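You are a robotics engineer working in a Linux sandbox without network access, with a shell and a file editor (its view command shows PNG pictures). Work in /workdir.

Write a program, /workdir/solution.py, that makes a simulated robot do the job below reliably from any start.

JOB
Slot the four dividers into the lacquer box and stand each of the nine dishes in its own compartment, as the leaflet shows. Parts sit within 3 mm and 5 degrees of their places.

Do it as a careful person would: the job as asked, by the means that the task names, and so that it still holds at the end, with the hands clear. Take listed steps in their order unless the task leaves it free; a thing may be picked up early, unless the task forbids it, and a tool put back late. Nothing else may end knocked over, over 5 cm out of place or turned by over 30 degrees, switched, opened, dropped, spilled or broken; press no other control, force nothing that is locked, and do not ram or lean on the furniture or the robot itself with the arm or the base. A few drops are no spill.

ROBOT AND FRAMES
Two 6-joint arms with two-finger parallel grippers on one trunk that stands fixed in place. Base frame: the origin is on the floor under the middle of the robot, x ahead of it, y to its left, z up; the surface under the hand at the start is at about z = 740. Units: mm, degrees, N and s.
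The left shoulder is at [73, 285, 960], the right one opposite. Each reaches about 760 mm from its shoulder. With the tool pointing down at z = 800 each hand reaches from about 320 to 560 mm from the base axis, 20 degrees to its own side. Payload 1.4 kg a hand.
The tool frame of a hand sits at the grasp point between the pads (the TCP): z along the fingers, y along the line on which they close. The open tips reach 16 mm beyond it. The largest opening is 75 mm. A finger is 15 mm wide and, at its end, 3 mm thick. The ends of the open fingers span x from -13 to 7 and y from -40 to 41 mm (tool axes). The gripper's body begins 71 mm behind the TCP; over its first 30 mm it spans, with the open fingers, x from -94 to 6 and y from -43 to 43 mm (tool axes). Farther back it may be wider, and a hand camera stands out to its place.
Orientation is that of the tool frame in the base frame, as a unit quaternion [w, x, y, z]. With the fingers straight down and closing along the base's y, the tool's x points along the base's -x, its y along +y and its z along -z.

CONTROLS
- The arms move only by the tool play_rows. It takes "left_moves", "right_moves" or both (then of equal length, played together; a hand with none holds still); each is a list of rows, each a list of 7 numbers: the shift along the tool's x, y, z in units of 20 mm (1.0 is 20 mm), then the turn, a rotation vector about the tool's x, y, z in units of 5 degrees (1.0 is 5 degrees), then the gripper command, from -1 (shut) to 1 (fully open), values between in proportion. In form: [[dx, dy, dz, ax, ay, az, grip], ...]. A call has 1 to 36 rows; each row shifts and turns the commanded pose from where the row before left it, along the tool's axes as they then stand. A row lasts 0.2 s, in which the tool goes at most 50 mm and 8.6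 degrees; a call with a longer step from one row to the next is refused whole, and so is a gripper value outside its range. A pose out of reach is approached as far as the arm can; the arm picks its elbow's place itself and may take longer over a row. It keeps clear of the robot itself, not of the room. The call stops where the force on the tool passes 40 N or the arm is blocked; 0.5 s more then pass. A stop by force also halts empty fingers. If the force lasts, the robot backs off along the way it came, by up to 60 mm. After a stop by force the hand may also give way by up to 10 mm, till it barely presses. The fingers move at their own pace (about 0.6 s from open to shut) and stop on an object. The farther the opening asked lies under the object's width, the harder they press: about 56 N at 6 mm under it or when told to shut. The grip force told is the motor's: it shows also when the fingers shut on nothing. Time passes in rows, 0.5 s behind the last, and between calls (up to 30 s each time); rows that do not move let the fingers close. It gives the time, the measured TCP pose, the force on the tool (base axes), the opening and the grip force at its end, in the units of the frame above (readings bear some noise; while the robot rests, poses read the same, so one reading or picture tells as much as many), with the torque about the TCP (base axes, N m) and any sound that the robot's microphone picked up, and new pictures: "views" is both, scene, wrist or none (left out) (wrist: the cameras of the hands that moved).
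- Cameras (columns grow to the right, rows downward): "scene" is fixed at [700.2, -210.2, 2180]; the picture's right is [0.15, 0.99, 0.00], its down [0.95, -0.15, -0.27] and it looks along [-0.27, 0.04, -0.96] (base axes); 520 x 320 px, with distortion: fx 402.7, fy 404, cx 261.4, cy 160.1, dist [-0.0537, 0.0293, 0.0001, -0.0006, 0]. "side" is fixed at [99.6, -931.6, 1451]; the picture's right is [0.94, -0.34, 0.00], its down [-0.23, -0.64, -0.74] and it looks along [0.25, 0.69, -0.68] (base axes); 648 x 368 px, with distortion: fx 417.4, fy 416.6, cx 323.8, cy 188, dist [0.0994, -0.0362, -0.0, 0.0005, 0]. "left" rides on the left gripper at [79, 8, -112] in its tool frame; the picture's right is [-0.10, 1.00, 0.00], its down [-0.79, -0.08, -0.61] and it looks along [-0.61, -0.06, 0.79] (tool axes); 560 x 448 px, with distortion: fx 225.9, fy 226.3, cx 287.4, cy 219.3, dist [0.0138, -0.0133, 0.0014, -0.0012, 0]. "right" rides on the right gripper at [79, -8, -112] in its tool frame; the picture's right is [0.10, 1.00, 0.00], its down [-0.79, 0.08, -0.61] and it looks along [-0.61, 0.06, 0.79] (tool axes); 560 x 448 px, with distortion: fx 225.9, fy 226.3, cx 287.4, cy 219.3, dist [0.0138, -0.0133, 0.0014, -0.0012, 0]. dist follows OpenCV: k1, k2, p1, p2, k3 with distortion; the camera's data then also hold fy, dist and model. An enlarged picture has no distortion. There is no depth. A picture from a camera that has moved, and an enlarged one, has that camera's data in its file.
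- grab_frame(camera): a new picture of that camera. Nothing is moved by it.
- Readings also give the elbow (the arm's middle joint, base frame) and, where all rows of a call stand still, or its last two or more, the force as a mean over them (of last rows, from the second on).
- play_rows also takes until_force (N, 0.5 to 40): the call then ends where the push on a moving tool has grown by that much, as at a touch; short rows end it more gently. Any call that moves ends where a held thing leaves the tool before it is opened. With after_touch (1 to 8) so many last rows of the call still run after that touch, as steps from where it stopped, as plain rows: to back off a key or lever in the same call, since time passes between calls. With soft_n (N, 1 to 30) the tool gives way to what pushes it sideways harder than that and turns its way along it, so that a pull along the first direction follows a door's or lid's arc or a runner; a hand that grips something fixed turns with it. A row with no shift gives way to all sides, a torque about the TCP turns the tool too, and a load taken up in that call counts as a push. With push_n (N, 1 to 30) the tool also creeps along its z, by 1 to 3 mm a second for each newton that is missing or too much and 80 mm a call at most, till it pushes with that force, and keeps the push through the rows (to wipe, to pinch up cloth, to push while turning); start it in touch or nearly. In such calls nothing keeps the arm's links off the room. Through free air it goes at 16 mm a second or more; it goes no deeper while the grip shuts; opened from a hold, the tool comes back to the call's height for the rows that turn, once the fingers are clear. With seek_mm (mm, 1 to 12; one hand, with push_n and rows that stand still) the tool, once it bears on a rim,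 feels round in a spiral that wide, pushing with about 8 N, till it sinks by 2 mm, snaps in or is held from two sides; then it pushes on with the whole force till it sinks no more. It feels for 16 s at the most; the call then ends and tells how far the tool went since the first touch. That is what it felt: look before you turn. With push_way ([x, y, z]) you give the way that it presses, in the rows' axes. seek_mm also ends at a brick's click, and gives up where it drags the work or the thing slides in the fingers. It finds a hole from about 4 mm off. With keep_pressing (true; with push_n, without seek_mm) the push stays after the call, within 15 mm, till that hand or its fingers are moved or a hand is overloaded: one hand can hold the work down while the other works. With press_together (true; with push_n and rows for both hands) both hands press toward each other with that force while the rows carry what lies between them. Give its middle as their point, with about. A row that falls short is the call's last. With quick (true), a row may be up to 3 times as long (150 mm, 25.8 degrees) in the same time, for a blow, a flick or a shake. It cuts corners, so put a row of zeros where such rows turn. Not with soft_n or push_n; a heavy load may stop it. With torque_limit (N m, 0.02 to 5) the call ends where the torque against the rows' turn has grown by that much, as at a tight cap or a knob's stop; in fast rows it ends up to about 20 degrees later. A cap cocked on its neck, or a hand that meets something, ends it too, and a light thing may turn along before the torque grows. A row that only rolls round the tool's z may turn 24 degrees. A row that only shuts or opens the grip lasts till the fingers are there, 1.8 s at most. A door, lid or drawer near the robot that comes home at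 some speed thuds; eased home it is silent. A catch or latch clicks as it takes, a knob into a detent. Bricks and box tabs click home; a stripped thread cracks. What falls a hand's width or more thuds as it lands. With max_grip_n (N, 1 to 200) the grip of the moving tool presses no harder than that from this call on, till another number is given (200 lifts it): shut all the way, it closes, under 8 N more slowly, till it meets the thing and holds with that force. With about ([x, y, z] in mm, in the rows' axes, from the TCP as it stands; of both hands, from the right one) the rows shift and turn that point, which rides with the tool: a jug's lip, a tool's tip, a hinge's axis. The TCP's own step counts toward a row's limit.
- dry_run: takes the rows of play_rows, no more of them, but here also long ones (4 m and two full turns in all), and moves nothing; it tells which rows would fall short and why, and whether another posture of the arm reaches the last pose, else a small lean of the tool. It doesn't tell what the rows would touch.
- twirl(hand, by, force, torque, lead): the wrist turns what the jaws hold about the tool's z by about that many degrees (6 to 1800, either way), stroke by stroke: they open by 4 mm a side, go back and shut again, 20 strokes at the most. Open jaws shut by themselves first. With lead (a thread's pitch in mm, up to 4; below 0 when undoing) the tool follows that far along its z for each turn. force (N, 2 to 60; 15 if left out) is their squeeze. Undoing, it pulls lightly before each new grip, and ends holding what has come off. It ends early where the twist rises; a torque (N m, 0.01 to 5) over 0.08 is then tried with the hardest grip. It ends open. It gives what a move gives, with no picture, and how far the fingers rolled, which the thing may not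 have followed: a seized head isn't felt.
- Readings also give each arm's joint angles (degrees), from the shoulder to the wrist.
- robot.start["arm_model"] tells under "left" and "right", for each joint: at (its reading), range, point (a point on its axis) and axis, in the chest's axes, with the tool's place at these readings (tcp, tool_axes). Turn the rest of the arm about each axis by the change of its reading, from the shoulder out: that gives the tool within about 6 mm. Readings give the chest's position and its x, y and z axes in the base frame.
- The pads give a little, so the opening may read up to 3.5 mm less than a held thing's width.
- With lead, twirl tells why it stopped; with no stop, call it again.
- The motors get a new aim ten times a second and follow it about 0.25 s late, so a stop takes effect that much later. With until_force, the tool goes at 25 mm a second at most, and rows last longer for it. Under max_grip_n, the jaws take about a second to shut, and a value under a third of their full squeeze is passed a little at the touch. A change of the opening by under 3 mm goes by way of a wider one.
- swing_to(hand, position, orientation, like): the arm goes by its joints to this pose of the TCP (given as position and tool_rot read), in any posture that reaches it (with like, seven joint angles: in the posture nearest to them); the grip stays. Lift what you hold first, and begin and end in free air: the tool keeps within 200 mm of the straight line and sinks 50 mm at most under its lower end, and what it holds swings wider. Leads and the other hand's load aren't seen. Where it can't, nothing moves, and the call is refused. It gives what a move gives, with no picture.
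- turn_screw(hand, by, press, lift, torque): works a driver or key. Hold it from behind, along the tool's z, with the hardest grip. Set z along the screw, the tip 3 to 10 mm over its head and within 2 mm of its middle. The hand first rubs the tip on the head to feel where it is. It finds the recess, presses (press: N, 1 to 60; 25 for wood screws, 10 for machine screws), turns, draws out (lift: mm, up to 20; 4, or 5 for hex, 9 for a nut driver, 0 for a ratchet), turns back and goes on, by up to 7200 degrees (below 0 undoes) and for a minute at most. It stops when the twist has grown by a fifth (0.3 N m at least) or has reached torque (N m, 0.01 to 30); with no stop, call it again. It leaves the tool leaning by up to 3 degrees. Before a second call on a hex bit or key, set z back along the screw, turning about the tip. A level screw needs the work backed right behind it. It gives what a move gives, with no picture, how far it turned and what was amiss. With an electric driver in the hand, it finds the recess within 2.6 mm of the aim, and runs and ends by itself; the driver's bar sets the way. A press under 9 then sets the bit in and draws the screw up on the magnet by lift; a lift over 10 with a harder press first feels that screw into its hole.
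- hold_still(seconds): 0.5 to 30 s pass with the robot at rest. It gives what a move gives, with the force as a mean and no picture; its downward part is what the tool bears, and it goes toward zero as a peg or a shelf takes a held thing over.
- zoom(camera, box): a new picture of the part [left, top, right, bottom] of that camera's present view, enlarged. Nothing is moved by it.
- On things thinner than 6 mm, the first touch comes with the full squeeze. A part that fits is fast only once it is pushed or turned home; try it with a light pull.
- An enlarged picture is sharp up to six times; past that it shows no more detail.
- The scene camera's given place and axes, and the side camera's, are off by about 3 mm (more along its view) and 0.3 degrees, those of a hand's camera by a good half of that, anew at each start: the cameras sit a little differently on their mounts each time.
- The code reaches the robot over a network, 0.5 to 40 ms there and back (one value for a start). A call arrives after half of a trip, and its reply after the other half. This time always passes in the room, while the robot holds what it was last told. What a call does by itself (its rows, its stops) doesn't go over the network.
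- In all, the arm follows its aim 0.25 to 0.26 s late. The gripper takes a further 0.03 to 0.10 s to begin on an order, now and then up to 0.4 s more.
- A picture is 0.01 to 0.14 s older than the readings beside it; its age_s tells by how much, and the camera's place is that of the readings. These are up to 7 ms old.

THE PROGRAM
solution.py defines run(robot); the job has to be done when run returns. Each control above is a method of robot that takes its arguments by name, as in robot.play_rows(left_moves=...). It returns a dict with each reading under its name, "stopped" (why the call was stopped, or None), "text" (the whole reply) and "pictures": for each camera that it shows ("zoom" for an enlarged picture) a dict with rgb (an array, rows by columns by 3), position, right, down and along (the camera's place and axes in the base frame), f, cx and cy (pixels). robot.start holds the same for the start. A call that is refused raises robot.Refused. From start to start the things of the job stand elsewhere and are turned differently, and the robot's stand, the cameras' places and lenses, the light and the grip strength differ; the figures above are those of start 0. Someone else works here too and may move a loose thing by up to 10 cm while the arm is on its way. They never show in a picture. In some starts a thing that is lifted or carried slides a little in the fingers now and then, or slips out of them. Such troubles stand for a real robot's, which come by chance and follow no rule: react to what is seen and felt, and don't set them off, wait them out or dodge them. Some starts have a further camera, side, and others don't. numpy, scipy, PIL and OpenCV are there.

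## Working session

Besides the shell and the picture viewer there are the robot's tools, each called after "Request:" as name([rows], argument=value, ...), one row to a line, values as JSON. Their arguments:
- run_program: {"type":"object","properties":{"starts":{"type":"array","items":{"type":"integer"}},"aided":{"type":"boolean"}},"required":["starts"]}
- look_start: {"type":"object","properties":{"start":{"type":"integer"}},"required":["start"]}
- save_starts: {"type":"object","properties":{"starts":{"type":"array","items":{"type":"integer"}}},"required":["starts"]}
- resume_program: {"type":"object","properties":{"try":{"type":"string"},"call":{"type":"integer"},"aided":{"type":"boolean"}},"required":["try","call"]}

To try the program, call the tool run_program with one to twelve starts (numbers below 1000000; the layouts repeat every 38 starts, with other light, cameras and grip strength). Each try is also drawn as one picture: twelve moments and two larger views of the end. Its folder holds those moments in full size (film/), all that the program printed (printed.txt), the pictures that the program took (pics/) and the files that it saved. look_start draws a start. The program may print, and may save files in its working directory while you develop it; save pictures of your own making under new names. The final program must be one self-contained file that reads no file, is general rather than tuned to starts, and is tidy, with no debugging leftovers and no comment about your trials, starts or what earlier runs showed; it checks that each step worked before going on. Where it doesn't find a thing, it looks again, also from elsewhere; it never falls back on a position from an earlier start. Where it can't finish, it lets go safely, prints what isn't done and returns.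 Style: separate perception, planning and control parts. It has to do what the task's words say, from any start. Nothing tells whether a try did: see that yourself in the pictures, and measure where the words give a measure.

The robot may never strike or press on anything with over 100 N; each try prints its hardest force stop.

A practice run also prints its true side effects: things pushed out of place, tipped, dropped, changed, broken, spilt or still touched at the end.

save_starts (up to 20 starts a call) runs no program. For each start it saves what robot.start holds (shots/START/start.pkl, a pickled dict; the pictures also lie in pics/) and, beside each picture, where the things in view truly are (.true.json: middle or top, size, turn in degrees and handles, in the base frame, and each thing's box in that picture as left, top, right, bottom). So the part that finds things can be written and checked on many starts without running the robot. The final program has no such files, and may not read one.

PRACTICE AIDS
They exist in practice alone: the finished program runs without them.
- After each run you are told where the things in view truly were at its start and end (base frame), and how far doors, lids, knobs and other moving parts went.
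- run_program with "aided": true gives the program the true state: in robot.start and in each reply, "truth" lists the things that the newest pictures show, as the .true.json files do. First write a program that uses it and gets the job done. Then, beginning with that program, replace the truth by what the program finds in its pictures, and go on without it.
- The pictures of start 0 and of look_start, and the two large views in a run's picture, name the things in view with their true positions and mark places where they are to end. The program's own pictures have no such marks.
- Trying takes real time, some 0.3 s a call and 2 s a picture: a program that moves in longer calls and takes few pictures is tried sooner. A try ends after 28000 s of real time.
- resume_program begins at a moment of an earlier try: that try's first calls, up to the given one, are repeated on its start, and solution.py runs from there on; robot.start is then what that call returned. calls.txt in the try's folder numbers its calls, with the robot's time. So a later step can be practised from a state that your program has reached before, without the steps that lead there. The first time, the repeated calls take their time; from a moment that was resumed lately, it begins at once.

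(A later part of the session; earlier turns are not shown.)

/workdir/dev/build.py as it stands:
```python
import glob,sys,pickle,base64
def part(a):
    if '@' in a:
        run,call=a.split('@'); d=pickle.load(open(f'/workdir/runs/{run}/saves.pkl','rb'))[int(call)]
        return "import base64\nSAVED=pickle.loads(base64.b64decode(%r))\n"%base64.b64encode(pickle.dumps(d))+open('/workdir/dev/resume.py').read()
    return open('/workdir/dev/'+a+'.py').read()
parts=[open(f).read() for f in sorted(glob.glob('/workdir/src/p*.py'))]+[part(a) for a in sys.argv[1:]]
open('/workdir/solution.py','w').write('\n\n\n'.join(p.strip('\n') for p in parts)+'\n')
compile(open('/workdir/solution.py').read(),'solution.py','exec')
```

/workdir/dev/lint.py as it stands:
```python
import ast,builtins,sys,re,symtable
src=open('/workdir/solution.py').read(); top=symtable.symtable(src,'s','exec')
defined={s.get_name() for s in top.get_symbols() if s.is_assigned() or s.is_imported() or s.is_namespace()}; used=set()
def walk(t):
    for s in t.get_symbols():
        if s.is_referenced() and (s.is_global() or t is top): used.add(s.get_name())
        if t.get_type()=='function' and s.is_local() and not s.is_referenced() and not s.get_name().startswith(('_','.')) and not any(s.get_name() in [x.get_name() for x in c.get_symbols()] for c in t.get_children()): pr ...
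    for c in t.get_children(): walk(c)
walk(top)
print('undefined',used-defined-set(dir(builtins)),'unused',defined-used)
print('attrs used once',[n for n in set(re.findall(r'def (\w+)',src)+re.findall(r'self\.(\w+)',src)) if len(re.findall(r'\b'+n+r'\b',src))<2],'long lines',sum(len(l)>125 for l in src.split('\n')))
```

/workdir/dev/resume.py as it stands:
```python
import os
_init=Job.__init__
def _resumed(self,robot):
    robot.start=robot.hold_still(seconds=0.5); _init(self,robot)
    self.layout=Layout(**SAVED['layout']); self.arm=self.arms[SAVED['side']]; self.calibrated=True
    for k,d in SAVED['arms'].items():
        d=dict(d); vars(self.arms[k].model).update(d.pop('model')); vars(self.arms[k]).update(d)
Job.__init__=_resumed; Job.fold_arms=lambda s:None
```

```bash
cd /workdir; cat src/p1_edges.py; sed -n 1,95p src/p2_shapes.py
```

```text
# ======================================================================================================
# Perception: pictures, and shapes fitted to their edges
# ======================================================================================================

class View:
    """A picture with its camera. The pose is the given one until a better one is put in its place."""

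    def __init__(self, picture):
        self.rgb = picture["rgb"].astype(np.float32)
        self.smooth = cv2.GaussianBlur(self.rgb, (0, 0), 0.7)
        self.size = np.array(self.rgb.shape[1::-1])
        left, _, right = np.linalg.svd(np.column_stack([picture["right"], picture["down"], picture["along"]]))
        self.pose = self.given = pose(picture["position"], left @ right)
        self.focal = np.array([picture["f"], picture.get("fy", picture["f"])])
        self.centre = np.array([picture["cx"], picture["cy"]])
        self.distortion = np.asarray(picture.get("dist", np.zeros(5)), float)
        self.hidden = np.zeros(self.rgb.shape[:2], np.uint8)

    def project(self, points):
        local = (np.asarray(points, float) - self.pose[:3, 3]) @ self.pose[:3, :3]
        x, y = np.moveaxis(local[..., :2] / np.maximum(local[..., 2:], 0.5), -1, 0)
        k1, k2, p1, p2, k3 = self.distortion
        r2 = x * x + y * y
        gain = 1 + r2 * (k1 + r2 * (k2 + r2 * k3))
        bent = np.stack([x * gain + 2 * p1 * x * y + p2 * (r2 + 2 * x * x),
                         y * gain + 2 * p2 * x * y + p1 * (r2 + 2 * y * y)], -1)
        return np.where((r2 < 3)[..., None], bent, np.stack([x, y], -1)) * self.focal + self.centre

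    def on_plane(self, pixels, height):
        """Where the rays through these pixels meet a level plane."""
        flat = (np.asarray(pixels, float).reshape(-1, 1, 2) - self.centre) / self.focal
        flat = cv2.undistortPoints(flat, np.eye(3), self.distortion).reshape(-1, 2)
        rays = np.column_stack([flat, np.ones(len(flat))]) @ self.pose[:3, :3].T
        return self.pose[:3, 3] + rays * ((height - self.pose[2, 3]) / rays[:, 2:])

    def shows(self, pixels, hidden=None):
        inside = ((pixels >= 2) & (pixels <= self.size - 3)).all(-1)
        column, row = np.moveaxis(np.clip(np.rint(pixels), 0, self.size - 1).astype(int), -1, 0)
        return inside & ((self.hidden if hidden is None else hidden)[row, column] == 0)

    def colours(self, pixels, image=None):
        return cv2.remap(self.smooth if image is None else image, pixels.astype(np.float32), None,
                         cv2.INTER_LINEAR, borderMode=cv2.BORDER_REPLICATE)

    def covered(self, solids, margin=3):
        """The part of the picture that these convex solids cover."""
        mask = np.zeros_like(self.hidden)
        for corners in solids:
            ahead = corners[(corners - self.pose[:3, 3]) @ self.pose[:3, 2] > 8]
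            if len(ahead) > 2:
                outline = cv2.convexHull(np.rint(self.project(ahead)).astype(np.int32))
                cv2.fillConvexPoly(mask, outline, 1)
                cv2.polylines(mask, [outline], True, 1, 2 * margin)
        return mask


# An edge sample is four vectors: its place, the edge's direction, the side toward which the colour measure
# grows, and that measure as weights on red, green and blue. ANY_CHANGE takes every change of colour.
REDNESS, BLUENESS, WOODINESS = np.array([1.0, -1.0, 0.0]), np.array([-0.6, 0.0, 1.0]), np.array([0.7, 0.0, -0.7])
LIGHTNESS, GLOW, ANY_CHANGE = np.array([0.0, 1.0, 0.0]), np.array([1.0, 0.0, 0.0]), np.zeros(3)


def edge_samples(places, along, toward, measure):
    return np.stack(np.broadcast_arrays(np.asarray(places, float), along, toward, measure), 1)


def edge_line(start, end, toward, measure, spacing=3.0):
    start, end = np.array(start, float), np.array(end, float)
    count = max(2, int(round(np.linalg.norm(end - start) / spacing)) + 1)
    return edge_samples(np.linspace(start, end, count), unit(end - start), toward, measure)


def moved_edges(frame, edges):
    result = edges.copy()
    result[:, :3] = edges[:, :3] @ frame[:3, :3].T
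    result[:, 0] += frame[:3, 3]
    return result


@dataclass
class Fit:
    pose: np.ndarray
    share: float        # of the edge samples in view, the part that lies on an edge of the picture
    count: int          # edge samples in view

    def holds(self, share, count=20):
        return self.share >= share and self.count >= count


def edge_candidates(view, pixels, normals, measures, reach, hidden, keep=5):
    """Offsets along each normal at which the picture has an edge of the right kind, and a weight for each."""
    steps = np.arange(-np.ceil(reach) - 1.5, np.ceil(reach) + 1.6, 0.5)
    across = pixels[:, None] + steps[:, None] * normals[:, None]
    beside = normals[:, None, ::-1] * [1, -1]
    profile = sum(view.colours(across + k * beside) for k in (-1, 0, 1)) / 3
    slope = profile[:, 4:] - profile[:, :-4]
    strength = np.where(measures.any(1)[:, None], np.einsum("nsc,nc->ns", slope, measures),
                        0.7 * np.linalg.norm(slope, axis=2))
    before, here, after = strength[:, :-2], strength[:, 1:-1], strength[:, 2:]
    peaks = np.where((here >= before) & (here > after) & view.shows(across[:, 3:-3], hidden), here, 0)
    offsets = steps[3:-3] + 0.25 * (before - after) / np.minimum(before - 2 * here + after, -1e-6) * (peaks > 0)
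    best = np.argsort(-peaks, axis=1)[:, :keep]
    peaks = np.maximum(np.take_along_axis(peaks, best, 1) - 3, 0)
    return np.take_along_axis(offsets, best, 1), peaks / (peaks + 8)


def anneal(starts, jacobian, offsets, weights, so_far, widths):
    """Pull each start onto the candidates by soft assignment; give the best step and each sample's support.

    Steps are in units of the guess's uncertainty, so the prior on the whole step is a unit normal.
    """
    steps = starts
    trust = min(1.0, 80 / len(jacobian))
    pairs = (jacobian[:, :, None] * jacobian[:, None]).reshape(len(jacobian), -1)
    for width in widths:
        near = weights * np.exp(-0.5 * ((offsets - (steps @ jacobian.T)[..., None]) / width) ** 2)
        near *= trust / width ** 2 / (near.sum(-1, keepdims=True) + 0.15)
        normal = (near.sum(-1) @ pairs).reshape(-1, 6, 6) + np.eye(6)
        steps = np.linalg.solve(normal, ((near * offsets).sum(-1) @ jacobian - so_far)[..., None])[..., 0]
    support = (weights * np.exp(-0.5 * ((offsets - (steps @ jacobian.T)[..., None]) / (1.5 * widths[-1])) ** 2)).max(-1)
    best = np.argmax(2 * trust * support.sum(1) - 0.5 * ((steps + so_far) ** 2).sum(1))
    return steps[best], support[best]


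def fit_shape(view, outline, guess, doubt, pivot=None, hidden=None):
    """Move a shape from its guessed pose onto the picture's edges.

    outline(eye) gives the shape's edge samples as seen from eye, both in the shape's frame. doubt tells how far
    the guess may be off, as a shift and a turn along the axes of pivot (the shape's own frame by default).
    """
    pivot = guess if pivot is None else pivot
    doubt, rest = np.asarray(doubt, float), inv(pivot) @ guess
    scatter = np.random.default_rng(0).normal(size=(48, 6)) * np.linspace(0, 1.6, 48)[:, None] ** 0.5
    state, result = np.zeros(6), Fit(guess, 0.0, 0)

    def placed(amounts):
        return pivot @ nudge(amounts * doubt) @ rest

    for spread in (1.0, 0.2, 0.0):
        frame = placed(state)
        edges = outline(apply(inv(frame), view.pose[:3, 3]))
        edges = edges[view.shows(view.project(apply(frame, edges[:, 0])), hidden)]
        if len(edges) < 6:
            return Fit(guess, 0.0, len(edges))
        places, along, toward, measures = edges.transpose(1, 0, 2)
        pixels = view.project(apply(frame, places))
        normals = unit(view.project(apply(frame, places + 0.1 * along)) - pixels)[:, ::-1] * [1, -1]
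        normals *= np.sign(((view.project(apply(frame, places + 0.1 * toward)) - pixels) * normals).sum(1))[:, None]
        jacobian = np.stack([((view.project(apply(placed(state + 0.01 * axis), places)) - pixels) * normals).sum(1)
                             for axis in np.eye(6)], 1) / 0.01
        unsure = spread * np.percentile(np.linalg.norm(jacobian, axis=1), 90)
        offsets, weights = edge_candidates(view, pixels, normals, measures, min(3 + 3 * unsure, 70), hidden)
        widths = np.geomspace(1 + 0.6 * unsure, 0.6 + 0.06 * unsure, 8 if spread else 4)
        step, support = anneal(scatter[:48 if spread else 1] * spread, jacobian, offsets, weights, state, widths)
        state = state + step
        result = Fit(placed(state), float(np.mean(support > 0.2)), len(edges))
    return result


def best_fit(view, outline, guesses, doubt):
    return max((fit_shape(view, outline, guess, doubt) for guess in guesses),
               key=lambda fit: fit.share, default=Fit(np.eye(4), 0.0, 0))
BAR_MIDDLE = pose(Z * BAR_TOP / 2)
BAR_CONTRAST = {("plain", "tray"): WOODINESS, ("plain", "box"): LIGHTNESS,
                ("black", "tray"): -BLUENESS, ("black", "box"): -REDNESS}
BAR_COLOURS = {"plain": (200, 167, 115), "black": (36, 33, 31)}
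BAR_BLOOM = {"plain": 0.1, "black": -0.03}      # a light thing looks a little wider than it is, a dark one narrower


def box_outline(eye, filled=()):
    """The rim and the slots, and the top edges of the dividers that are in; filled lists (kind, pose)."""
    edges = []
    pieces = ((-113, -SLOT_AT - 7), (-SLOT_AT + 7, SLOT_AT - 7), (SLOT_AT + 7, 113))
    for quarter in range(4):
        wall = level_pose((0, 0, 0), 90 * quarter)
        lines = [edge_line((BOX_OUTER, -119, BOX_TOP), (BOX_OUTER, 119, BOX_TOP), X, LIGHTNESS, 4)
                 ] if eye @ wall[:3, 0] < BOX_OUTER else []
        lines += [edge_line((BOX_INNER, a, BOX_TOP), (BOX_INNER, b, BOX_TOP), -X, REDNESS, 4) for a, b in pieces]
        for slot in (-SLOT_AT, SLOT_AT):
            mouth = apply(wall, (BOX_LINER, slot, 0))
            free = all(abs(apply(inv(frame), mouth)[1]) > 5 for _, frame in filled)
            if free and BOX_LINER - eye @ wall[:3, 0] > 0.2 * eye[2]:
                lines += [edge_line((BOX_LINER, slot + side * SLOT_HALF, 10), (BOX_LINER, slot + side * SLOT_HALF, 25),
                                    side * Y, GLOW) for side in (-1, 1)]
        edges.append(moved_edges(wall, np.concatenate(lines)))
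    for kind, frame in filled:
        across = apply(inv(frame), eye)[1]
        for side in (-1, 1):
            if kind == "plain" or side * across < BAR_SIDE:
                toward, measure = (-side * Y, LIGHTNESS) if kind == "plain" else (side * Y, REDNESS)
                edges += [moved_edges(frame, edge_line((a, side * BAR_SIDE, BAR_TOP), (b, side * BAR_SIDE, BAR_TOP),
                                                       toward, measure, 4)) for a, b in pieces]
    return np.concatenate(edges)


def fit_box(view, filled, guess, doubt, tool, hidden, share):
    """Fit the box in a hand's view. The rim's parallel edges allow false fits, so a poor one has to recur to count."""
    outline, doubt = partial(box_outline, filled=filled), np.repeat([doubt, doubt / 3], 3)
    fits, chance = [], np.random.default_rng(0)
    for scatter, width in ((0, 1), (0, 0.35), (0.6, 1), (0.75, 1), (0.85, 1), (0.95, 1), (1, 1)):
        pivot = tool @ nudge(chance.normal(size=6) * scatter * doubt)
        fits.append(fit_shape(view, outline, pivot @ inv(tool) @ guess, width * doubt, pivot, hidden))
        best = [fit for fit in fits if all(fit.share > other.share - 0.02 for other in fits)]
        if best[0].holds(share if len(best) > 2 else 0.85):
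            break
    return best[0]


def bar_outline(eye, kind, ground=None):
    """A divider's silhouette against the tray, the box or anything else, and the edges of its top face.

    Black lacquer mirrors the ground where it is seen at a grazing angle, and is as dark as its top where it is not.
    """
    contrast = BAR_CONTRAST.get((kind, ground), ANY_CHANGE)
    half, middle = np.array([BAR_HALF, BAR_SIDE + BAR_BLOOM[kind], BAR_TOP / 2]), BAR_MIDDLE[:3, 3]
    edges = []
    for first, second in itertools.combinations((X, -X, Y, -Y, -Z, Z), 2):
        along = np.cross(first, second)
        seen = [(eye - middle) @ face > half @ np.abs(face) for face in (first, second)]
        crease = all(seen) and second[2] > 0
        if along.any() and (seen[0] != seen[1] or crease):
            centre, reach = middle + half * (first + second), (half - 0.8) * along
            line = edge_line(centre - reach, centre + reach, -first if seen[1] else -second,
                             ANY_CHANGE if crease else contrast, np.abs(along) @ (2.5, 0.4, 1.5))
            facing = unit(eye - line[:, 0]) @ (first if seen[0] else second)
            edges.append(line if kind == "plain" else line[facing < 0.35 if crease else facing > 0.15])
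    edges = np.concatenate(edges)
    in_notch = (np.abs(np.abs(edges[:, 0, 0]) - SLOT_AT) < NOTCH_MOUTH) & ((edges[:, 0, 2] > 1) == (kind == "plain"))
    return edges[~in_notch]


def bar_ends_there(view, bar, kind, ground):
    """Whether the divider's colour stops at its near end. Its long edges fit as well when it lies farther along."""
    inside = np.linspace((3 - BAR_HALF, 0, BAR_TOP), (8 - BAR_HALF, 0, BAR_TOP), 5)
    end_face_shows = apply(inv(bar), view.pose[:3, 3])[0] < -BAR_HALF
    beyond = inside - 11 * X - Z * BAR_TOP * end_face_shows
    pixels = view.project(apply(bar, np.stack([inside, beyond])))
    on, off = np.median(view.colours(pixels), 1)
    return (on - off) @ BAR_CONTRAST[kind, ground] > 12 or not view.shows(pixels[1], 0 * view.hidden).any()


def dish_outline(eye, sunk=False):
    """Both edges of a dish's rim, where the food leaves them free, and its silhouette unless it is sunk in the box."""
    outward, aside = circle(72), np.hypot(*eye[:2]) + 1
    along, ahead = np.cross(Z, outward), outward @ eye
    steepness, behind = (eye[2] - DISH_RIM) / aside, -ahead / aside

    def arc(radius, height, shown):
        return edge_samples(outward * radius + Z * height, along, outward - Z, ANY_CHANGE)[shown]

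    lip = DISH_RIM + np.clip(1 - steepness, 0, 0.9)     # it is rounded, so from the side its outline lies higher
    edges = [arc(DISH_RADIUS, lip, behind < max(0.6 * steepness, -0.2)),
             arc(DISH_MOUTH, DISH_RIM, (behind < 0.4 * steepness - 0.1) & (steepness > 0))]
    (hip_radius, hip_height), (foot_radius, foot_height) = DISH_HIP, DISH_FOOT
    if not sunk:
        foot = outward * foot_radius + Z * foot_height
        past_hip = (foot + (eye - foot) * hip_height / max(eye[2], hip_height))[:, :2]
```

```bash
cd /workdir; cp -r src dev/src_bak_0700; python3 dev/build.py; python3 dev/lint.py | tail -5; wc -l solution.py; diff -r src dev/src_bak_0530
```

```text
unused local sight_held_bar outline
unused local sight_held_bar steepness
unused local fetch_bar slot
undefined set() unused {'run'}
attrs used once [] long lines 0
2329 solution.py
diff -r src/p3_survey.py dev/src_bak_0530/p3_survey.py
288c288
<     return fit.pose if 3 < apply(fit.pose, centre)[2] - floor < 58 else None
---
>     return fit.pose if 10 < apply(fit.pose, centre)[2] - floor < 58 else None
diff -r src/p4_plan.py dev/src_bak_0530/p4_plan.py
504,505d503
<         cramped = np.isinf(bar_stations(model, layout, pose(10 * Z - 12 * X) @ bar, RAKE_GRASPS, BAR_RELEASE)[0])
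<         pick_costs += 10 * cramped      # putting it back takes more room than taking it out
diff -r src/p6_job.py dev/src_bak_0530/p6_job.py
10,14d9
< DEAD_END_STEPS = 4              # a step that finds nothing to take counts for so many more
< 
< 
< class DeadEnd(Trouble):
<     """The next part is not to be found, or not within reach."""
21c16
<     raise DeadEnd(f"the {what} is nowhere to be seen")
---
>     raise Trouble(f"the {what} is nowhere to be seen")
115c110
<     def put_aside(self):
---
>     def put_aside(self, anywhere=False):
125c120
<             places += [raised(layout.box @ slot, BAR_TOP) for _, slot in SLOTS[len(layout.filled):]]
---
>             places += [raised(layout.box @ slot, BAR_TOP) for _, slot in SLOTS if anywhere]
298c293
<             raise DeadEnd(f"the fallen {title(kind)} is not within reach")
---
>             raise Trouble(f"the fallen {title(kind)} is not within reach")
342c337
<             raise DeadEnd(f"no {title(kind)} is within reach")
---
>             raise Trouble(f"no {title(kind)} is within reach")
518c513
<         raise DeadEnd("no dish is to be seen within reach")
---
>         raise Trouble("no dish is to be seen within reach")
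681c676
<                 upset, idle = True, idle + DEAD_END_STEPS * isinstance(trouble, DeadEnd)
---
>                 upset = True
688c683
<             self.put_aside()
---
>             self.put_aside(anywhere=True)
```

```bash
cd /workdir; python3 -c "import solution; print('ok')"; python3 dev/lint.py; cat src/p3_survey.py
```

```text
ok
unused local joint_jacobian here
unused local box_outline toward
unused local box_outline measure
unused local leaflet_outline eye
unused local finger_sections opening
unused local finger_sections side
unused local finger_sections z
unused local finger_sections thickness
unused local gripper_solids tool
unused local finger_outline eye
unused local finger_outline opening
unused local finger_outline inner
unused local finger_outline outer
unused local find_box yaw
unused local find_racked_bars doubt
unused local find_racked_bars guess
unused local looks_plain red
unused local ring_looks radius
unused local ring_looks layers
unused local dish_likeness seen
unused local dish_likeness flaw
unused local roundness angle
unused local find_glaze across
unused local find_glaze spokes
unused local fit_stray_dish point
unused local fit_stray_dish chance
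unused local find_strips yaw
unused local contrast height
unused local contrast x
unused local rests cells
unused local solids without
unused local solids wall
unused local screened lines
unused local hand_balls opening
unused local hand_balls back
unused local hand_balls thickness
unused local viewpoint point
unused local viewpoint yaw
unused local lookouts layout
unused local lookouts root
unused local lookouts outward
unused local side_views model
unused local side_views inward
unused local plan_bar side
unused local plan_pick side
unused local plan_rake balls
unused local plan_rake solids
unused local _rows_to spin
unused local _rows_to grip
unused local feel_along focus
unused local feel_along slack
unused local table_view size
unused local sight_held_bar close
unused local sight_held_bar pivot
unused local sight_held_bar outline
unused local sight_held_bar steepness
unused local fetch_bar slot
undefined set() unused {'run'}
attrs used once [] long lines 0


# ======================================================================================================
# Perception: the table as the fixed camera shows it
# ======================================================================================================

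TABLE_COLOUR = np.array([165.0, 133.0, 92.0])

# How each dish looks from above: red, green, blue and their spread in rings from its middle out to its rim.
DISH_RINGS = (0, 7, 13, 18, 22, 25.5)
DISH_LOOKS = {
    "black bean": ((42, 39, 37, 27), (43, 40, 38, 25), (41, 38, 35, 24), (53, 49, 45, 39), (173, 166, 157, 62)),
    "egg roll": ((217, 186, 66, 19), (214, 185, 65, 21), (206, 171, 72, 39), (97, 71, 38, 68), (69, 66, 81, 38)),
    "kelp roll": ((91, 81, 53, 81), (73, 71, 48, 66), (56, 53, 37, 33), (57, 47, 25, 35), (161, 136, 75, 51)),
    "fish cake": ((207, 156, 164, 66), (200, 135, 153, 57), (154, 100, 110, 76), (76, 57, 52, 62), (81, 68, 56, 38)),
    "prawn": ((96, 84, 49, 37), (188, 109, 75, 63), (161, 101, 69, 67), (68, 76, 49, 36), (86, 120, 104, 34)),
    "chestnut": ((176, 134, 24, 49), (205, 166, 42, 56), (170, 130, 32, 54), (113, 79, 29, 36), (114, 79, 82, 32)),
    "lotus root": ((219, 211, 197, 49), (183, 172, 154, 75), (208, 199, 182, 63), (137, 132, 113, 98),
                   (90, 96, 61, 32)),
    "salmon roe": ((176, 63, 29, 26), (171, 62, 27, 23), (165, 60, 28, 24), (120, 51, 32, 39), (140, 120, 109, 44)),
    "carrot": ((142, 129, 46, 46), (180, 108, 41, 55), (153, 85, 36, 74), (101, 54, 32, 49), (164, 119, 115, 49)),
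}
DISH_GLAZES = {"black bean": (210, 207, 196), "egg roll": (70, 89, 136), "kelp roll": (198, 170, 69),
               "fish cake": (62, 52, 49), "prawn": (76, 145, 134), "chestnut": (125, 79, 119),
               "lotus root": (91, 120, 62), "salmon roe": (167, 162, 148), "carrot": (220, 171, 174)}
DISH_LIES = [pose(Z * height, turn(tilt * axis))
             for tilt, count in ((0, 3), (30, 6), (60, 10), (90, 18), (120, 10), (150, 6), (180, 1))
             for axis in circle(count) for height in ((-6, 10, 24) if tilt < 45 else (0,))]


def wooden(chart):
    """The cells that have about the colour of the table top."""
    return ((chart.red > 70) & (np.abs(chart.green - 0.8 * chart.red) < 0.12 * chart.red)
            & (np.abs(chart.blue - 0.55 * chart.red) < 0.17 * chart.red))


def white_balance(view):
    """The gains that give the table top its usual colour."""
    chart = Chart(view, TABLE_Z, 10.0, (330, -550), (900, 650))
    wood = wooden(chart)
    return TABLE_COLOUR / np.median(chart.rgb[wood], 0) if wood.sum() > 300 else np.ones(3)


def stitched(whole, tiles, scale):
    """One sharp view from enlarged parts of a picture, each brought to the exposure of the whole."""
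    def lens(view):
        return np.array([[view.focal[0], 0, view.centre[0]], [0, view.focal[1], view.centre[1]], [0, 0, 1]]
                        ) @ view.pose[:3, :3].T

    size = tuple(int(length) for length in whole.size * scale)
    total, weights = np.zeros(size[::-1] + (3,), np.float32), np.full(size[::-1] + (1,), 1e-6, np.float32)
    for tile in tiles:
        pixels = np.stack(np.meshgrid(*map(np.arange, tile.size)), -1)
        rays = np.dstack([pixels, np.ones(pixels.shape[:2])]) @ inv(lens(tile)).T
        wanted = whole.colours(whole.project(whole.pose[:3, 3] + 1000 * rays))
        gain = (cv2.blur(wanted, (81, 81)) + 2) / (cv2.blur(tile.rgb, (81, 81)) + 2)
        weight = np.minimum(pixels, tile.size - 1 - pixels).min(-1, keepdims=True).astype(np.float32)
        warp = np.diag([scale, scale, 1.0]) @ lens(whole) @ inv(lens(tile))
        total += cv2.warpPerspective(tile.rgb * gain * weight, warp, size)
        weights += cv2.warpPerspective(weight, warp, size)[..., None]
    right, down, along, position = whole.pose[:3].T
    (focal_x, focal_y), (centre_x, centre_y) = whole.focal * scale, whole.centre * scale
    return View(dict(rgb=total / weights * white_balance(whole), position=position, right=right, down=down, along=along,
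                     f=focal_x, fy=focal_y, cx=centre_x, cy=centre_y))


class Chart:
    """A view redrawn on a level plane. Rows run along x and columns along y."""

    def __init__(self, view, height, step, low=WORK_AREA[0], high=WORK_AREA[1]):
        self.step = step
        self.places = np.dstack(np.meshgrid(np.arange(low[0], high[0], step), np.arange(low[1], high[1], step),
                                            [height], indexing="ij"))
        pixels = view.project(self.places)
        self.shown = view.shows(pixels)
        self.rgb = view.colours(pixels) * self.shown[..., None]
        self.red, self.green, self.blue = np.moveaxis(self.rgb, -1, 0)

    def offsets(self, reach, yaw=0.0):
        """The coordinates of a kernel's cells, in axes turned by yaw."""
        span = np.arange(-int(reach / self.step), int(reach / self.step) + 1) * self.step
        return np.moveaxis(np.dstack(np.meshgrid(span, span, indexing="ij")) @ turn(Z * yaw)[:2, :2], -1, 0)

    @staticmethod
    def mean_under(image, cells):
        return cv2.filter2D(image.astype(np.float32), -1, (cells / cells.sum()).astype(np.float32),
                            borderType=cv2.BORDER_CONSTANT)

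    def rectangles(self, mask, half, border, yaws):
        """For each cell, how well a rectangle there is filled by the mask with a free border, and its best yaw."""
        scores = []
        for yaw in yaws:
            along, across = self.offsets(np.hypot(*half) + 1.5 * border, yaw)
            beyond = np.maximum(np.abs(along) - half[0], np.abs(across) - half[1])
            scores.append(self.mean_under(mask, beyond <= 0) - self.mean_under(mask, (beyond > 0) & (beyond <= border)))
        return np.max(scores, 0), np.asarray(yaws)[np.argmax(scores, 0)]

    def peaks(self, score, least, spacing):
        """The cells that are the best of their neighbourhood, the best first."""
        window = np.ones((2 * int(spacing / self.step) + 1,) * 2, np.uint8)
        cells = np.argwhere((score >= least) & (score == cv2.dilate(score, window)))
        return sorted(map(tuple, cells), key=lambda cell: -score[cell])


def find_table(view):
    """The least and the greatest x and y of the table top within the work area."""
    chart = Chart(view, TABLE_Z, 6.0)
    top = cv2.morphologyEx(np.uint8(wooden(chart) & (chart.blue < 0.68 * chart.red)), cv2.MORPH_OPEN, np.ones((4, 4)))
    return np.percentile(chart.places[top > 0, :2], (0, 100), 0) if top.any() else np.array(WORK_AREA)


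def find_box(view, filled):
    """The box's pose, or None. filled lists the dividers that are in it."""
    chart = Chart(view, TABLE_Z + BOX_TOP, 4.0)
    lacquer = np.clip(4 * (chart.red - chart.green - 2 * np.abs(chart.green - chart.blue)) / (chart.red + 20) - 1, 0, 1)
    score, yaw = chart.rectangles(lacquer, (BOX_INNER, BOX_INNER), 16, range(-45, 45, 3))
    guesses = [level_pose(chart.places[cell] - Z * BOX_TOP, yaw[cell]) for cell in chart.peaks(score, 0.04, 30)[:4]]
    fit = best_fit(view, lambda eye: box_outline(eye, filled), guesses, (5, 5, 0.01, 0.01, 0.01, 2))
    return fit.pose if fit.holds(0.6) else None


def find_leaflet(view):
    """The pose of the middle of the leaflet's lower edge, or None."""
    chart = Chart(view, TABLE_Z, 4.0, low=(330, -550), high=(1000, 600))
    paper = ((chart.blue > 0.74 * chart.red) & (chart.blue < 1.1 * chart.red) & (chart.blue > 115)).astype(np.uint8)
    patches, _ = cv2.findContours(paper, cv2.RETR_EXTERNAL, cv2.CHAIN_APPROX_SIMPLE)
    if not patches:
        return None
    sheet = cv2.fillConvexPoly(0 * paper, cv2.convexHull(max(patches, key=cv2.contourArea)), 1)
    guesses = []
    for yaw in range(-20, 21, 5):
        back, along = chart.offsets(LEAFLET_HALF + 50, yaw)
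        inside = (back > 0) & (back < 25) & (np.abs(along) < LEAFLET_HALF)
        around = (np.abs(back) < 25) & (np.abs(along) < LEAFLET_HALF + 35) & ~inside
        score = chart.mean_under(sheet, inside) - chart.mean_under(sheet, around)
        guesses += [level_pose(chart.places[cell], yaw) for cell in chart.peaks(score, 0.4, 40)[:1]]
    fit = best_fit(view, leaflet_outline, guesses, (6, 10, 0.01, 0.01, 0.01, 2))
    return fit.pose if fit.holds(0.4) else None


def find_racked_bars(view):
    """The dividers that stand on the blue tray, as (kind, pose)."""
    chart = Chart(view, TRAY_Z + BAR_TOP / 2, 2.5)
    tray = ((chart.blue > 1.15 * chart.red) & (chart.blue > 62)).astype(np.uint8)
    gaps = cv2.morphologyEx(tray, cv2.MORPH_BLACKHAT, np.ones((13, 13), np.uint8))
    score, yaw = chart.rectangles(gaps, (BAR_HALF, 6), 12, range(-40, 41, 2))
    bars, doubt = [], (4, 3, 0.01, 0.01, 0.01, 1)
    for cell in chart.peaks(score, 0.15, 25)[:8]:
        guess = level_pose(chart.places[cell] - Z * BAR_TOP / 2, yaw[cell])
        fits = {kind: fit_shape(view, partial(bar_outline, kind=kind, ground="tray"), guess, doubt)
                for kind in ("plain", "black")}
        kind = "plain" if looks_plain(view, fits["plain"].pose) else "black"
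        if fits[kind].holds(0.55) and all(distance(fits[kind].pose, other) > 20 for _, other in bars):
            bars.append((kind, fits[kind].pose))
    return bars


def looks_plain(view, bar):
    top = apply(bar, np.linspace((-100, 0, BAR_TOP), (100, 0, BAR_TOP), 40))
    red, green, blue = np.median(view.colours(view.project(top)[None])[0], 0)
    return green > 1.1 * blue + 8


def ring_looks(chart):
    """For each cell, the mean colour and its spread in what shows of each ring round it."""
    radius = np.hypot(*chart.offsets(DISH_RINGS[-1]))
    layers = np.dstack([chart.rgb, (chart.rgb ** 2).sum(-1), chart.shown])
    rings = np.stack([chart.mean_under(layers, (radius >= inner) & (radius < outer))
                      for inner, outer in zip(DISH_RINGS, DISH_RINGS[1:])], 2)
    rings = rings[..., :4] / np.maximum(rings[..., 4:], 0.05)
    rings[..., 3] = np.sqrt(np.maximum(rings[..., 3] - (rings[..., :3] ** 2).sum(-1), 0))
    return rings


def dish_likeness(chart):
    """For each dish and cell, how alike the rings round the cell are to that dish, whatever the light."""
    def pattern(rings):
        level = rings[..., :3].mean((-1, -2), keepdims=True) * np.float32([1, 1, 1, 0])
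        flat = (rings - level).reshape(rings.shape[:-2] + (-1,))
        return flat / np.hypot(np.linalg.norm(flat, axis=-1, keepdims=True), 20)

    unseen = chart.mean_under(~chart.shown, np.hypot(*chart.offsets(DISH_RADIUS)) < DISH_RADIUS)
    seen, flaw = pattern(ring_looks(chart)), 0.6 * np.maximum(0.55 - roundness(chart), 0) + 0.25 * unseen ** 2
    return {name: seen @ pattern(np.float32(look)) - flaw for name, look in DISH_LOOKS.items()}


def roundness(chart):
    """For each cell, how well the edges at a lip's distance run round it, from -1 to 1."""
    along_x, along_y = np.gradient(chart.rgb, axis=(0, 1))
    strength = (along_x ** 2 + along_y ** 2).sum(-1) + 20
    doubled = [(along_x ** 2 - along_y ** 2).sum(-1) / strength, 2 * (along_x * along_y).sum(-1) / strength]
    x, y = chart.offsets(DISH_RADIUS + 2)
    lip, angle = np.abs(np.hypot(x, y) - (DISH_RADIUS + DISH_MOUTH) / 2) < 2.5, np.arctan2(y, x)
    kernels = [lip * wave(2 * angle) / lip.sum() for wave in (np.cos, np.sin)]
    shown = cv2.erode(np.float32(chart.shown), None)
    total = sum(cv2.filter2D(part * shown, -1, kernel) for part, kernel in zip(doubled, kernels))
    return total / np.maximum(chart.mean_under(shown, lip), 0.4)


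def find_dishes(view, box):
    """The pose of each dish that can be seen standing."""
    chart = Chart(view, TRAY_Z - 2 + DISH_RIM, 1.6)
    sightings = [(score[cell], name, chart.places[cell])
                 for name, score in dish_likeness(chart).items() for cell in chart.peaks(score, 0.8, 20)[:4]]
    dishes = {}
    for _, name, rim in sorted(sightings, key=lambda sighting: -sighting[0]):
        sunk = np.abs(apply(inv(box), rim)[:2]).max() < BOX_OUTER
        if sunk:
            rim = view.on_plane(view.project(rim), TABLE_Z + BOX_FLOOR + DISH_RIM)[0]
        place = rim - Z * DISH_RIM
        if name not in dishes and all(np.linalg.norm(place - other[:3, 3]) > 45 for other in dishes.values()):
            fit = fit_shape(view, partial(dish_outline, sunk=sunk), pose(place), (1.5, 1.5, 0.01, 0.01, 0.01, 0.01))
            if fit.holds(0.5):
                dishes[name] = fit.pose
    return dishes


def colour_step(first, second):
    """How much two colours differ, in hue more than in brightness."""
    red, green, blue = np.moveaxis(np.log(np.add(first, 12) / np.add(second, 12)), -1, 0)
    return np.sqrt(8 * (red - green) ** 2 + 5.5 * (green - blue) ** 2 + (red + green + blue) ** 2 / 9)


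def glaze_likeness(rgb, name):
    return np.exp(-colour_step(rgb, DISH_GLAZES[name]) ** 2)


def find_glaze(view, name):
    """Places where the glaze of a dish shows in a patch that ends all round, the likeliest first."""
    chart = Chart(view, TABLE_Z + BOX_FLOOR + DISH_RADIUS, 4.0)
    rays = unit(chart.places - view.pose[:3, 3])
    across = unit(np.cross(rays, Y))
    spokes = np.array([x * across + y * np.cross(rays, across) for x, y, _ in circle(12)])
    rings = [view.project(chart.places + radius * spokes) for radius in (14, 35)]
    inner, outer = (np.array([view.colours(pixels) for pixels in ring]) for ring in rings)
    shown = view.shows(rings[0])
    alike = (shown * (glaze_likeness(inner, name) - 0.6 * glaze_likeness(outer, name))).mean(0)
    ends = np.percentile(np.where(shown, np.minimum(colour_step(inner, outer) / 0.7, 1), 1), 20, 0)
    return [chart.places[cell] for cell in chart.peaks(cv2.GaussianBlur(alike * ends, (0, 0), 1), 0.06, 30)]


def standing_out(view, silhouette):
    """The step in colour that runs nearly all the way round a silhouette."""
    border = np.argwhere(silhouette > cv2.erode(silhouette, None))[:, ::-1]
    if len(border) < 10:
        return 0.0
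    pixels = border[:, None] + unit(border - border.mean(0))[:, None] * np.c_[[-5, -3.5, -2, 2, 3, 4]]
    inside, outside = (part.mean(1) for part in np.split(view.colours(pixels), 2, 1))
    steps = colour_step(inside, outside)[view.shows(pixels).all(1)]
    return np.percentile(steps, 15) if len(steps) >= 10 else 0.0


def fit_stray_dish(view, name, point, floor):
    """The pose of a dish near this point, whichever way it lies, or None. Outline and glaze both have to fit."""
    glaze, centre = glaze_likeness(view.smooth, name), Z * DISH_TOP / 2

    def silhouette(dish, margin=0):
        return view.covered([apply(dish, DISH_WALL), apply(dish, DISH_BASE)], margin)

    def overlap(dish):
        body, near = (silhouette(dish, margin) > view.hidden for margin in (0, 10))
        food = (view.covered([apply(dish, DISH_FOOD)], 0) > 0) & (apply(inv(dish), view.pose[:3, 3])[2] > DISH_RIM)
        return glaze[body > food].sum() / ((body > food).sum() + glaze[near > body].sum() + 0.2 * glaze[food].sum() + 1)

    def refit(guess, doubt, freedom=2.0):
        return fit_shape(view, dish_outline, guess, [doubt] * 2 + [doubt * freedom] * 4, pose(apply(guess, centre)))

    def at_rest(fit, tilt, anchor, height, margin):
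        """The dish as it would rest on the floor at this tilt, with its anchor at this height, if that fits as well."""
        (resting,) = view.on_plane(view.project(apply(fit.pose, anchor)), floor + height)
        righting = turn(unit(np.cross(Z, fit.pose[:3, 2])) * (tilt - tilt_of(fit.pose)))
        settled = refit(pose(resting, righting @ fit.pose[:3, :3]) @ pose(-anchor), 1.5, 0.1)
        return settled if settled.share >= fit.share - margin else fit

    guesses, chance = [pose(point) @ lie @ pose(-centre) for lie in DISH_LIES], np.random.default_rng(0)
    for doubt, keep in ((6, 12), (3, 6), (1.5, 1)):
        fits = [refit(pose(chance.normal(size=3) * doubt * (0.5, 0.5, 1)) @ guess, doubt) for guess in guesses]
        fits = sorted(fits, key=lambda fit: -fit.share - overlap(fit.pose))[:keep]
        guesses = [fit.pose for fit in fits] * 2
    (fit,) = fits
    contrast = standing_out(view, silhouette(fit.pose))
    if fit.count < 40 or contrast < 0.2 or fit.share + overlap(fit.pose) + min(contrast, 0.45) < 1.4:
        return None
    if tilt_of(fit.pose) < 45:
        fit = at_rest(fit, 0, Z * DISH_RIM, DISH_RIM, 0.2 if fit.pose[2, 3] < floor - 3 else 0.0)
    elif abs(tilt_of(fit.pose) - 90) < 12:
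        fit = at_rest(fit, 90, centre, DISH_RADIUS, 0.2)
    return fit.pose if 3 < apply(fit.pose, centre)[2] - floor < 58 else None


def find_strips(view, kind):
    """Level frames along the strips that have a divider's colour and length, the likeliest first."""
    chart = Chart(view, TRAY_Z + BAR_TOP / 2, 3.0)
    alike = np.exp(-colour_step(chart.rgb, BAR_COLOURS[kind]) ** 2)
    narrow = cv2.morphologyEx(alike, cv2.MORPH_TOPHAT, np.uint8(np.hypot(*chart.offsets(20)) < 19))
    strips = []
    for half_width in (BAR_TOP / 2, 4):
        score, yaw = chart.rectangles(narrow, (BAR_HALF, half_width), 10, range(-90, 90, 2))
        strips += [level_pose(chart.places[cell], yaw[cell]) for cell in chart.peaks(score, 0.25, 24)]
    return strips


def fit_stray_bar(view, kind, strip):
    """The pose of a divider that lies or stands along this strip, or None. Its notches tell which way round."""
    def contrast(bar, along, height, others):
        """The step in colour from a place so far from the middle to those others, in the half where it shows best."""
        pixels = view.project(apply(bar, [[(side * x, 0, height) for side in (-1, 1)] for x in (along, *others)]))
        own, *beside = view.colours(pixels)
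        return (colour_step(own, beside).min(0) * view.shows(pixels).all(0)).max()

    def notch(bar):
        return min(contrast(bar, SLOT_AT, BAR_TOP - 3 if kind == "plain" else 3, (SLOT_AT - 10, SLOT_AT + 10)), 1.5)

    def likely(fit):
        body = view.colours(view.project(apply(fit.pose @ BAR_MIDDLE, [np.outer(np.arange(-110, 111, 10), X)])))
        return (fit.holds(0.7, 80) and np.median(colour_step(body, BAR_COLOURS[kind])) < 0.95
                and contrast(fit.pose, BAR_HALF - 6, BAR_TOP / 2, [BAR_HALF + 7]) > 0.6
                and apply(fit.pose, BAR_HULL)[:, 2].min() > TABLE_Z - 4)

    lies = [(roll, height, (6, 4, 6, 10, 2, 2)) for roll in (-90, 90) for height in (-8, 4, 17)]
    lies += [(0, height, (6, 4, 2, 1, 0.4, 2)) for height in (0, TABLE_Z + BOX_TOP - TRAY_Z)]
    outline, fits = partial(bar_outline, kind=kind), []
    for (roll, height, doubt), along in itertools.product(lies, range(-28, 29, 14)):
        middle = strip @ nudge((along, 0, height, roll, 0, 0))
        fits.append(fit_shape(view, outline, middle @ inv(BAR_MIDDLE), doubt, middle))
    fit = max(filter(likely, fits), key=lambda fit: fit.share + 0.15 * notch(fit.pose), default=None)
    return fit.pose if fit and (tilt_of(fit.pose) < 5 or tilt_of(fit.pose) > 55 and notch(fit.pose) > 0.5) else None


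def find_free_spots(view, things):
    """Places among the things where a dish can stand: the wood of the table or of a tray runs on all round them."""
    chart = Chart(view, TRAY_Z - 2, 4.0)
    red, green, blue = np.moveaxis(np.log(cv2.GaussianBlur(chart.rgb, (0, 0), 1) + 10), -1, 0)
    disc = (np.hypot(*chart.offsets(DISH_RADIUS + 22)) < DISH_RADIUS + 20).astype(np.uint8)
    change = sum(cv2.morphologyEx(layer, cv2.MORPH_GRADIENT, disc) for layer in (green / 3, red - green, green - blue))
    among = cv2.convexHull(np.float32([frame[:2, 3] for frame in things]))
    spots = []
    for place in chart.places[(change < 0.42) & (red > blue + 0.2)]:
        if (cv2.pointPolygonTest(among, tuple(place[:2]), False) > 0
                and all(np.linalg.norm(place - other) > 26 for other in spots)):
            spots.append(place)
    return [pose(place) for place in spots]
```

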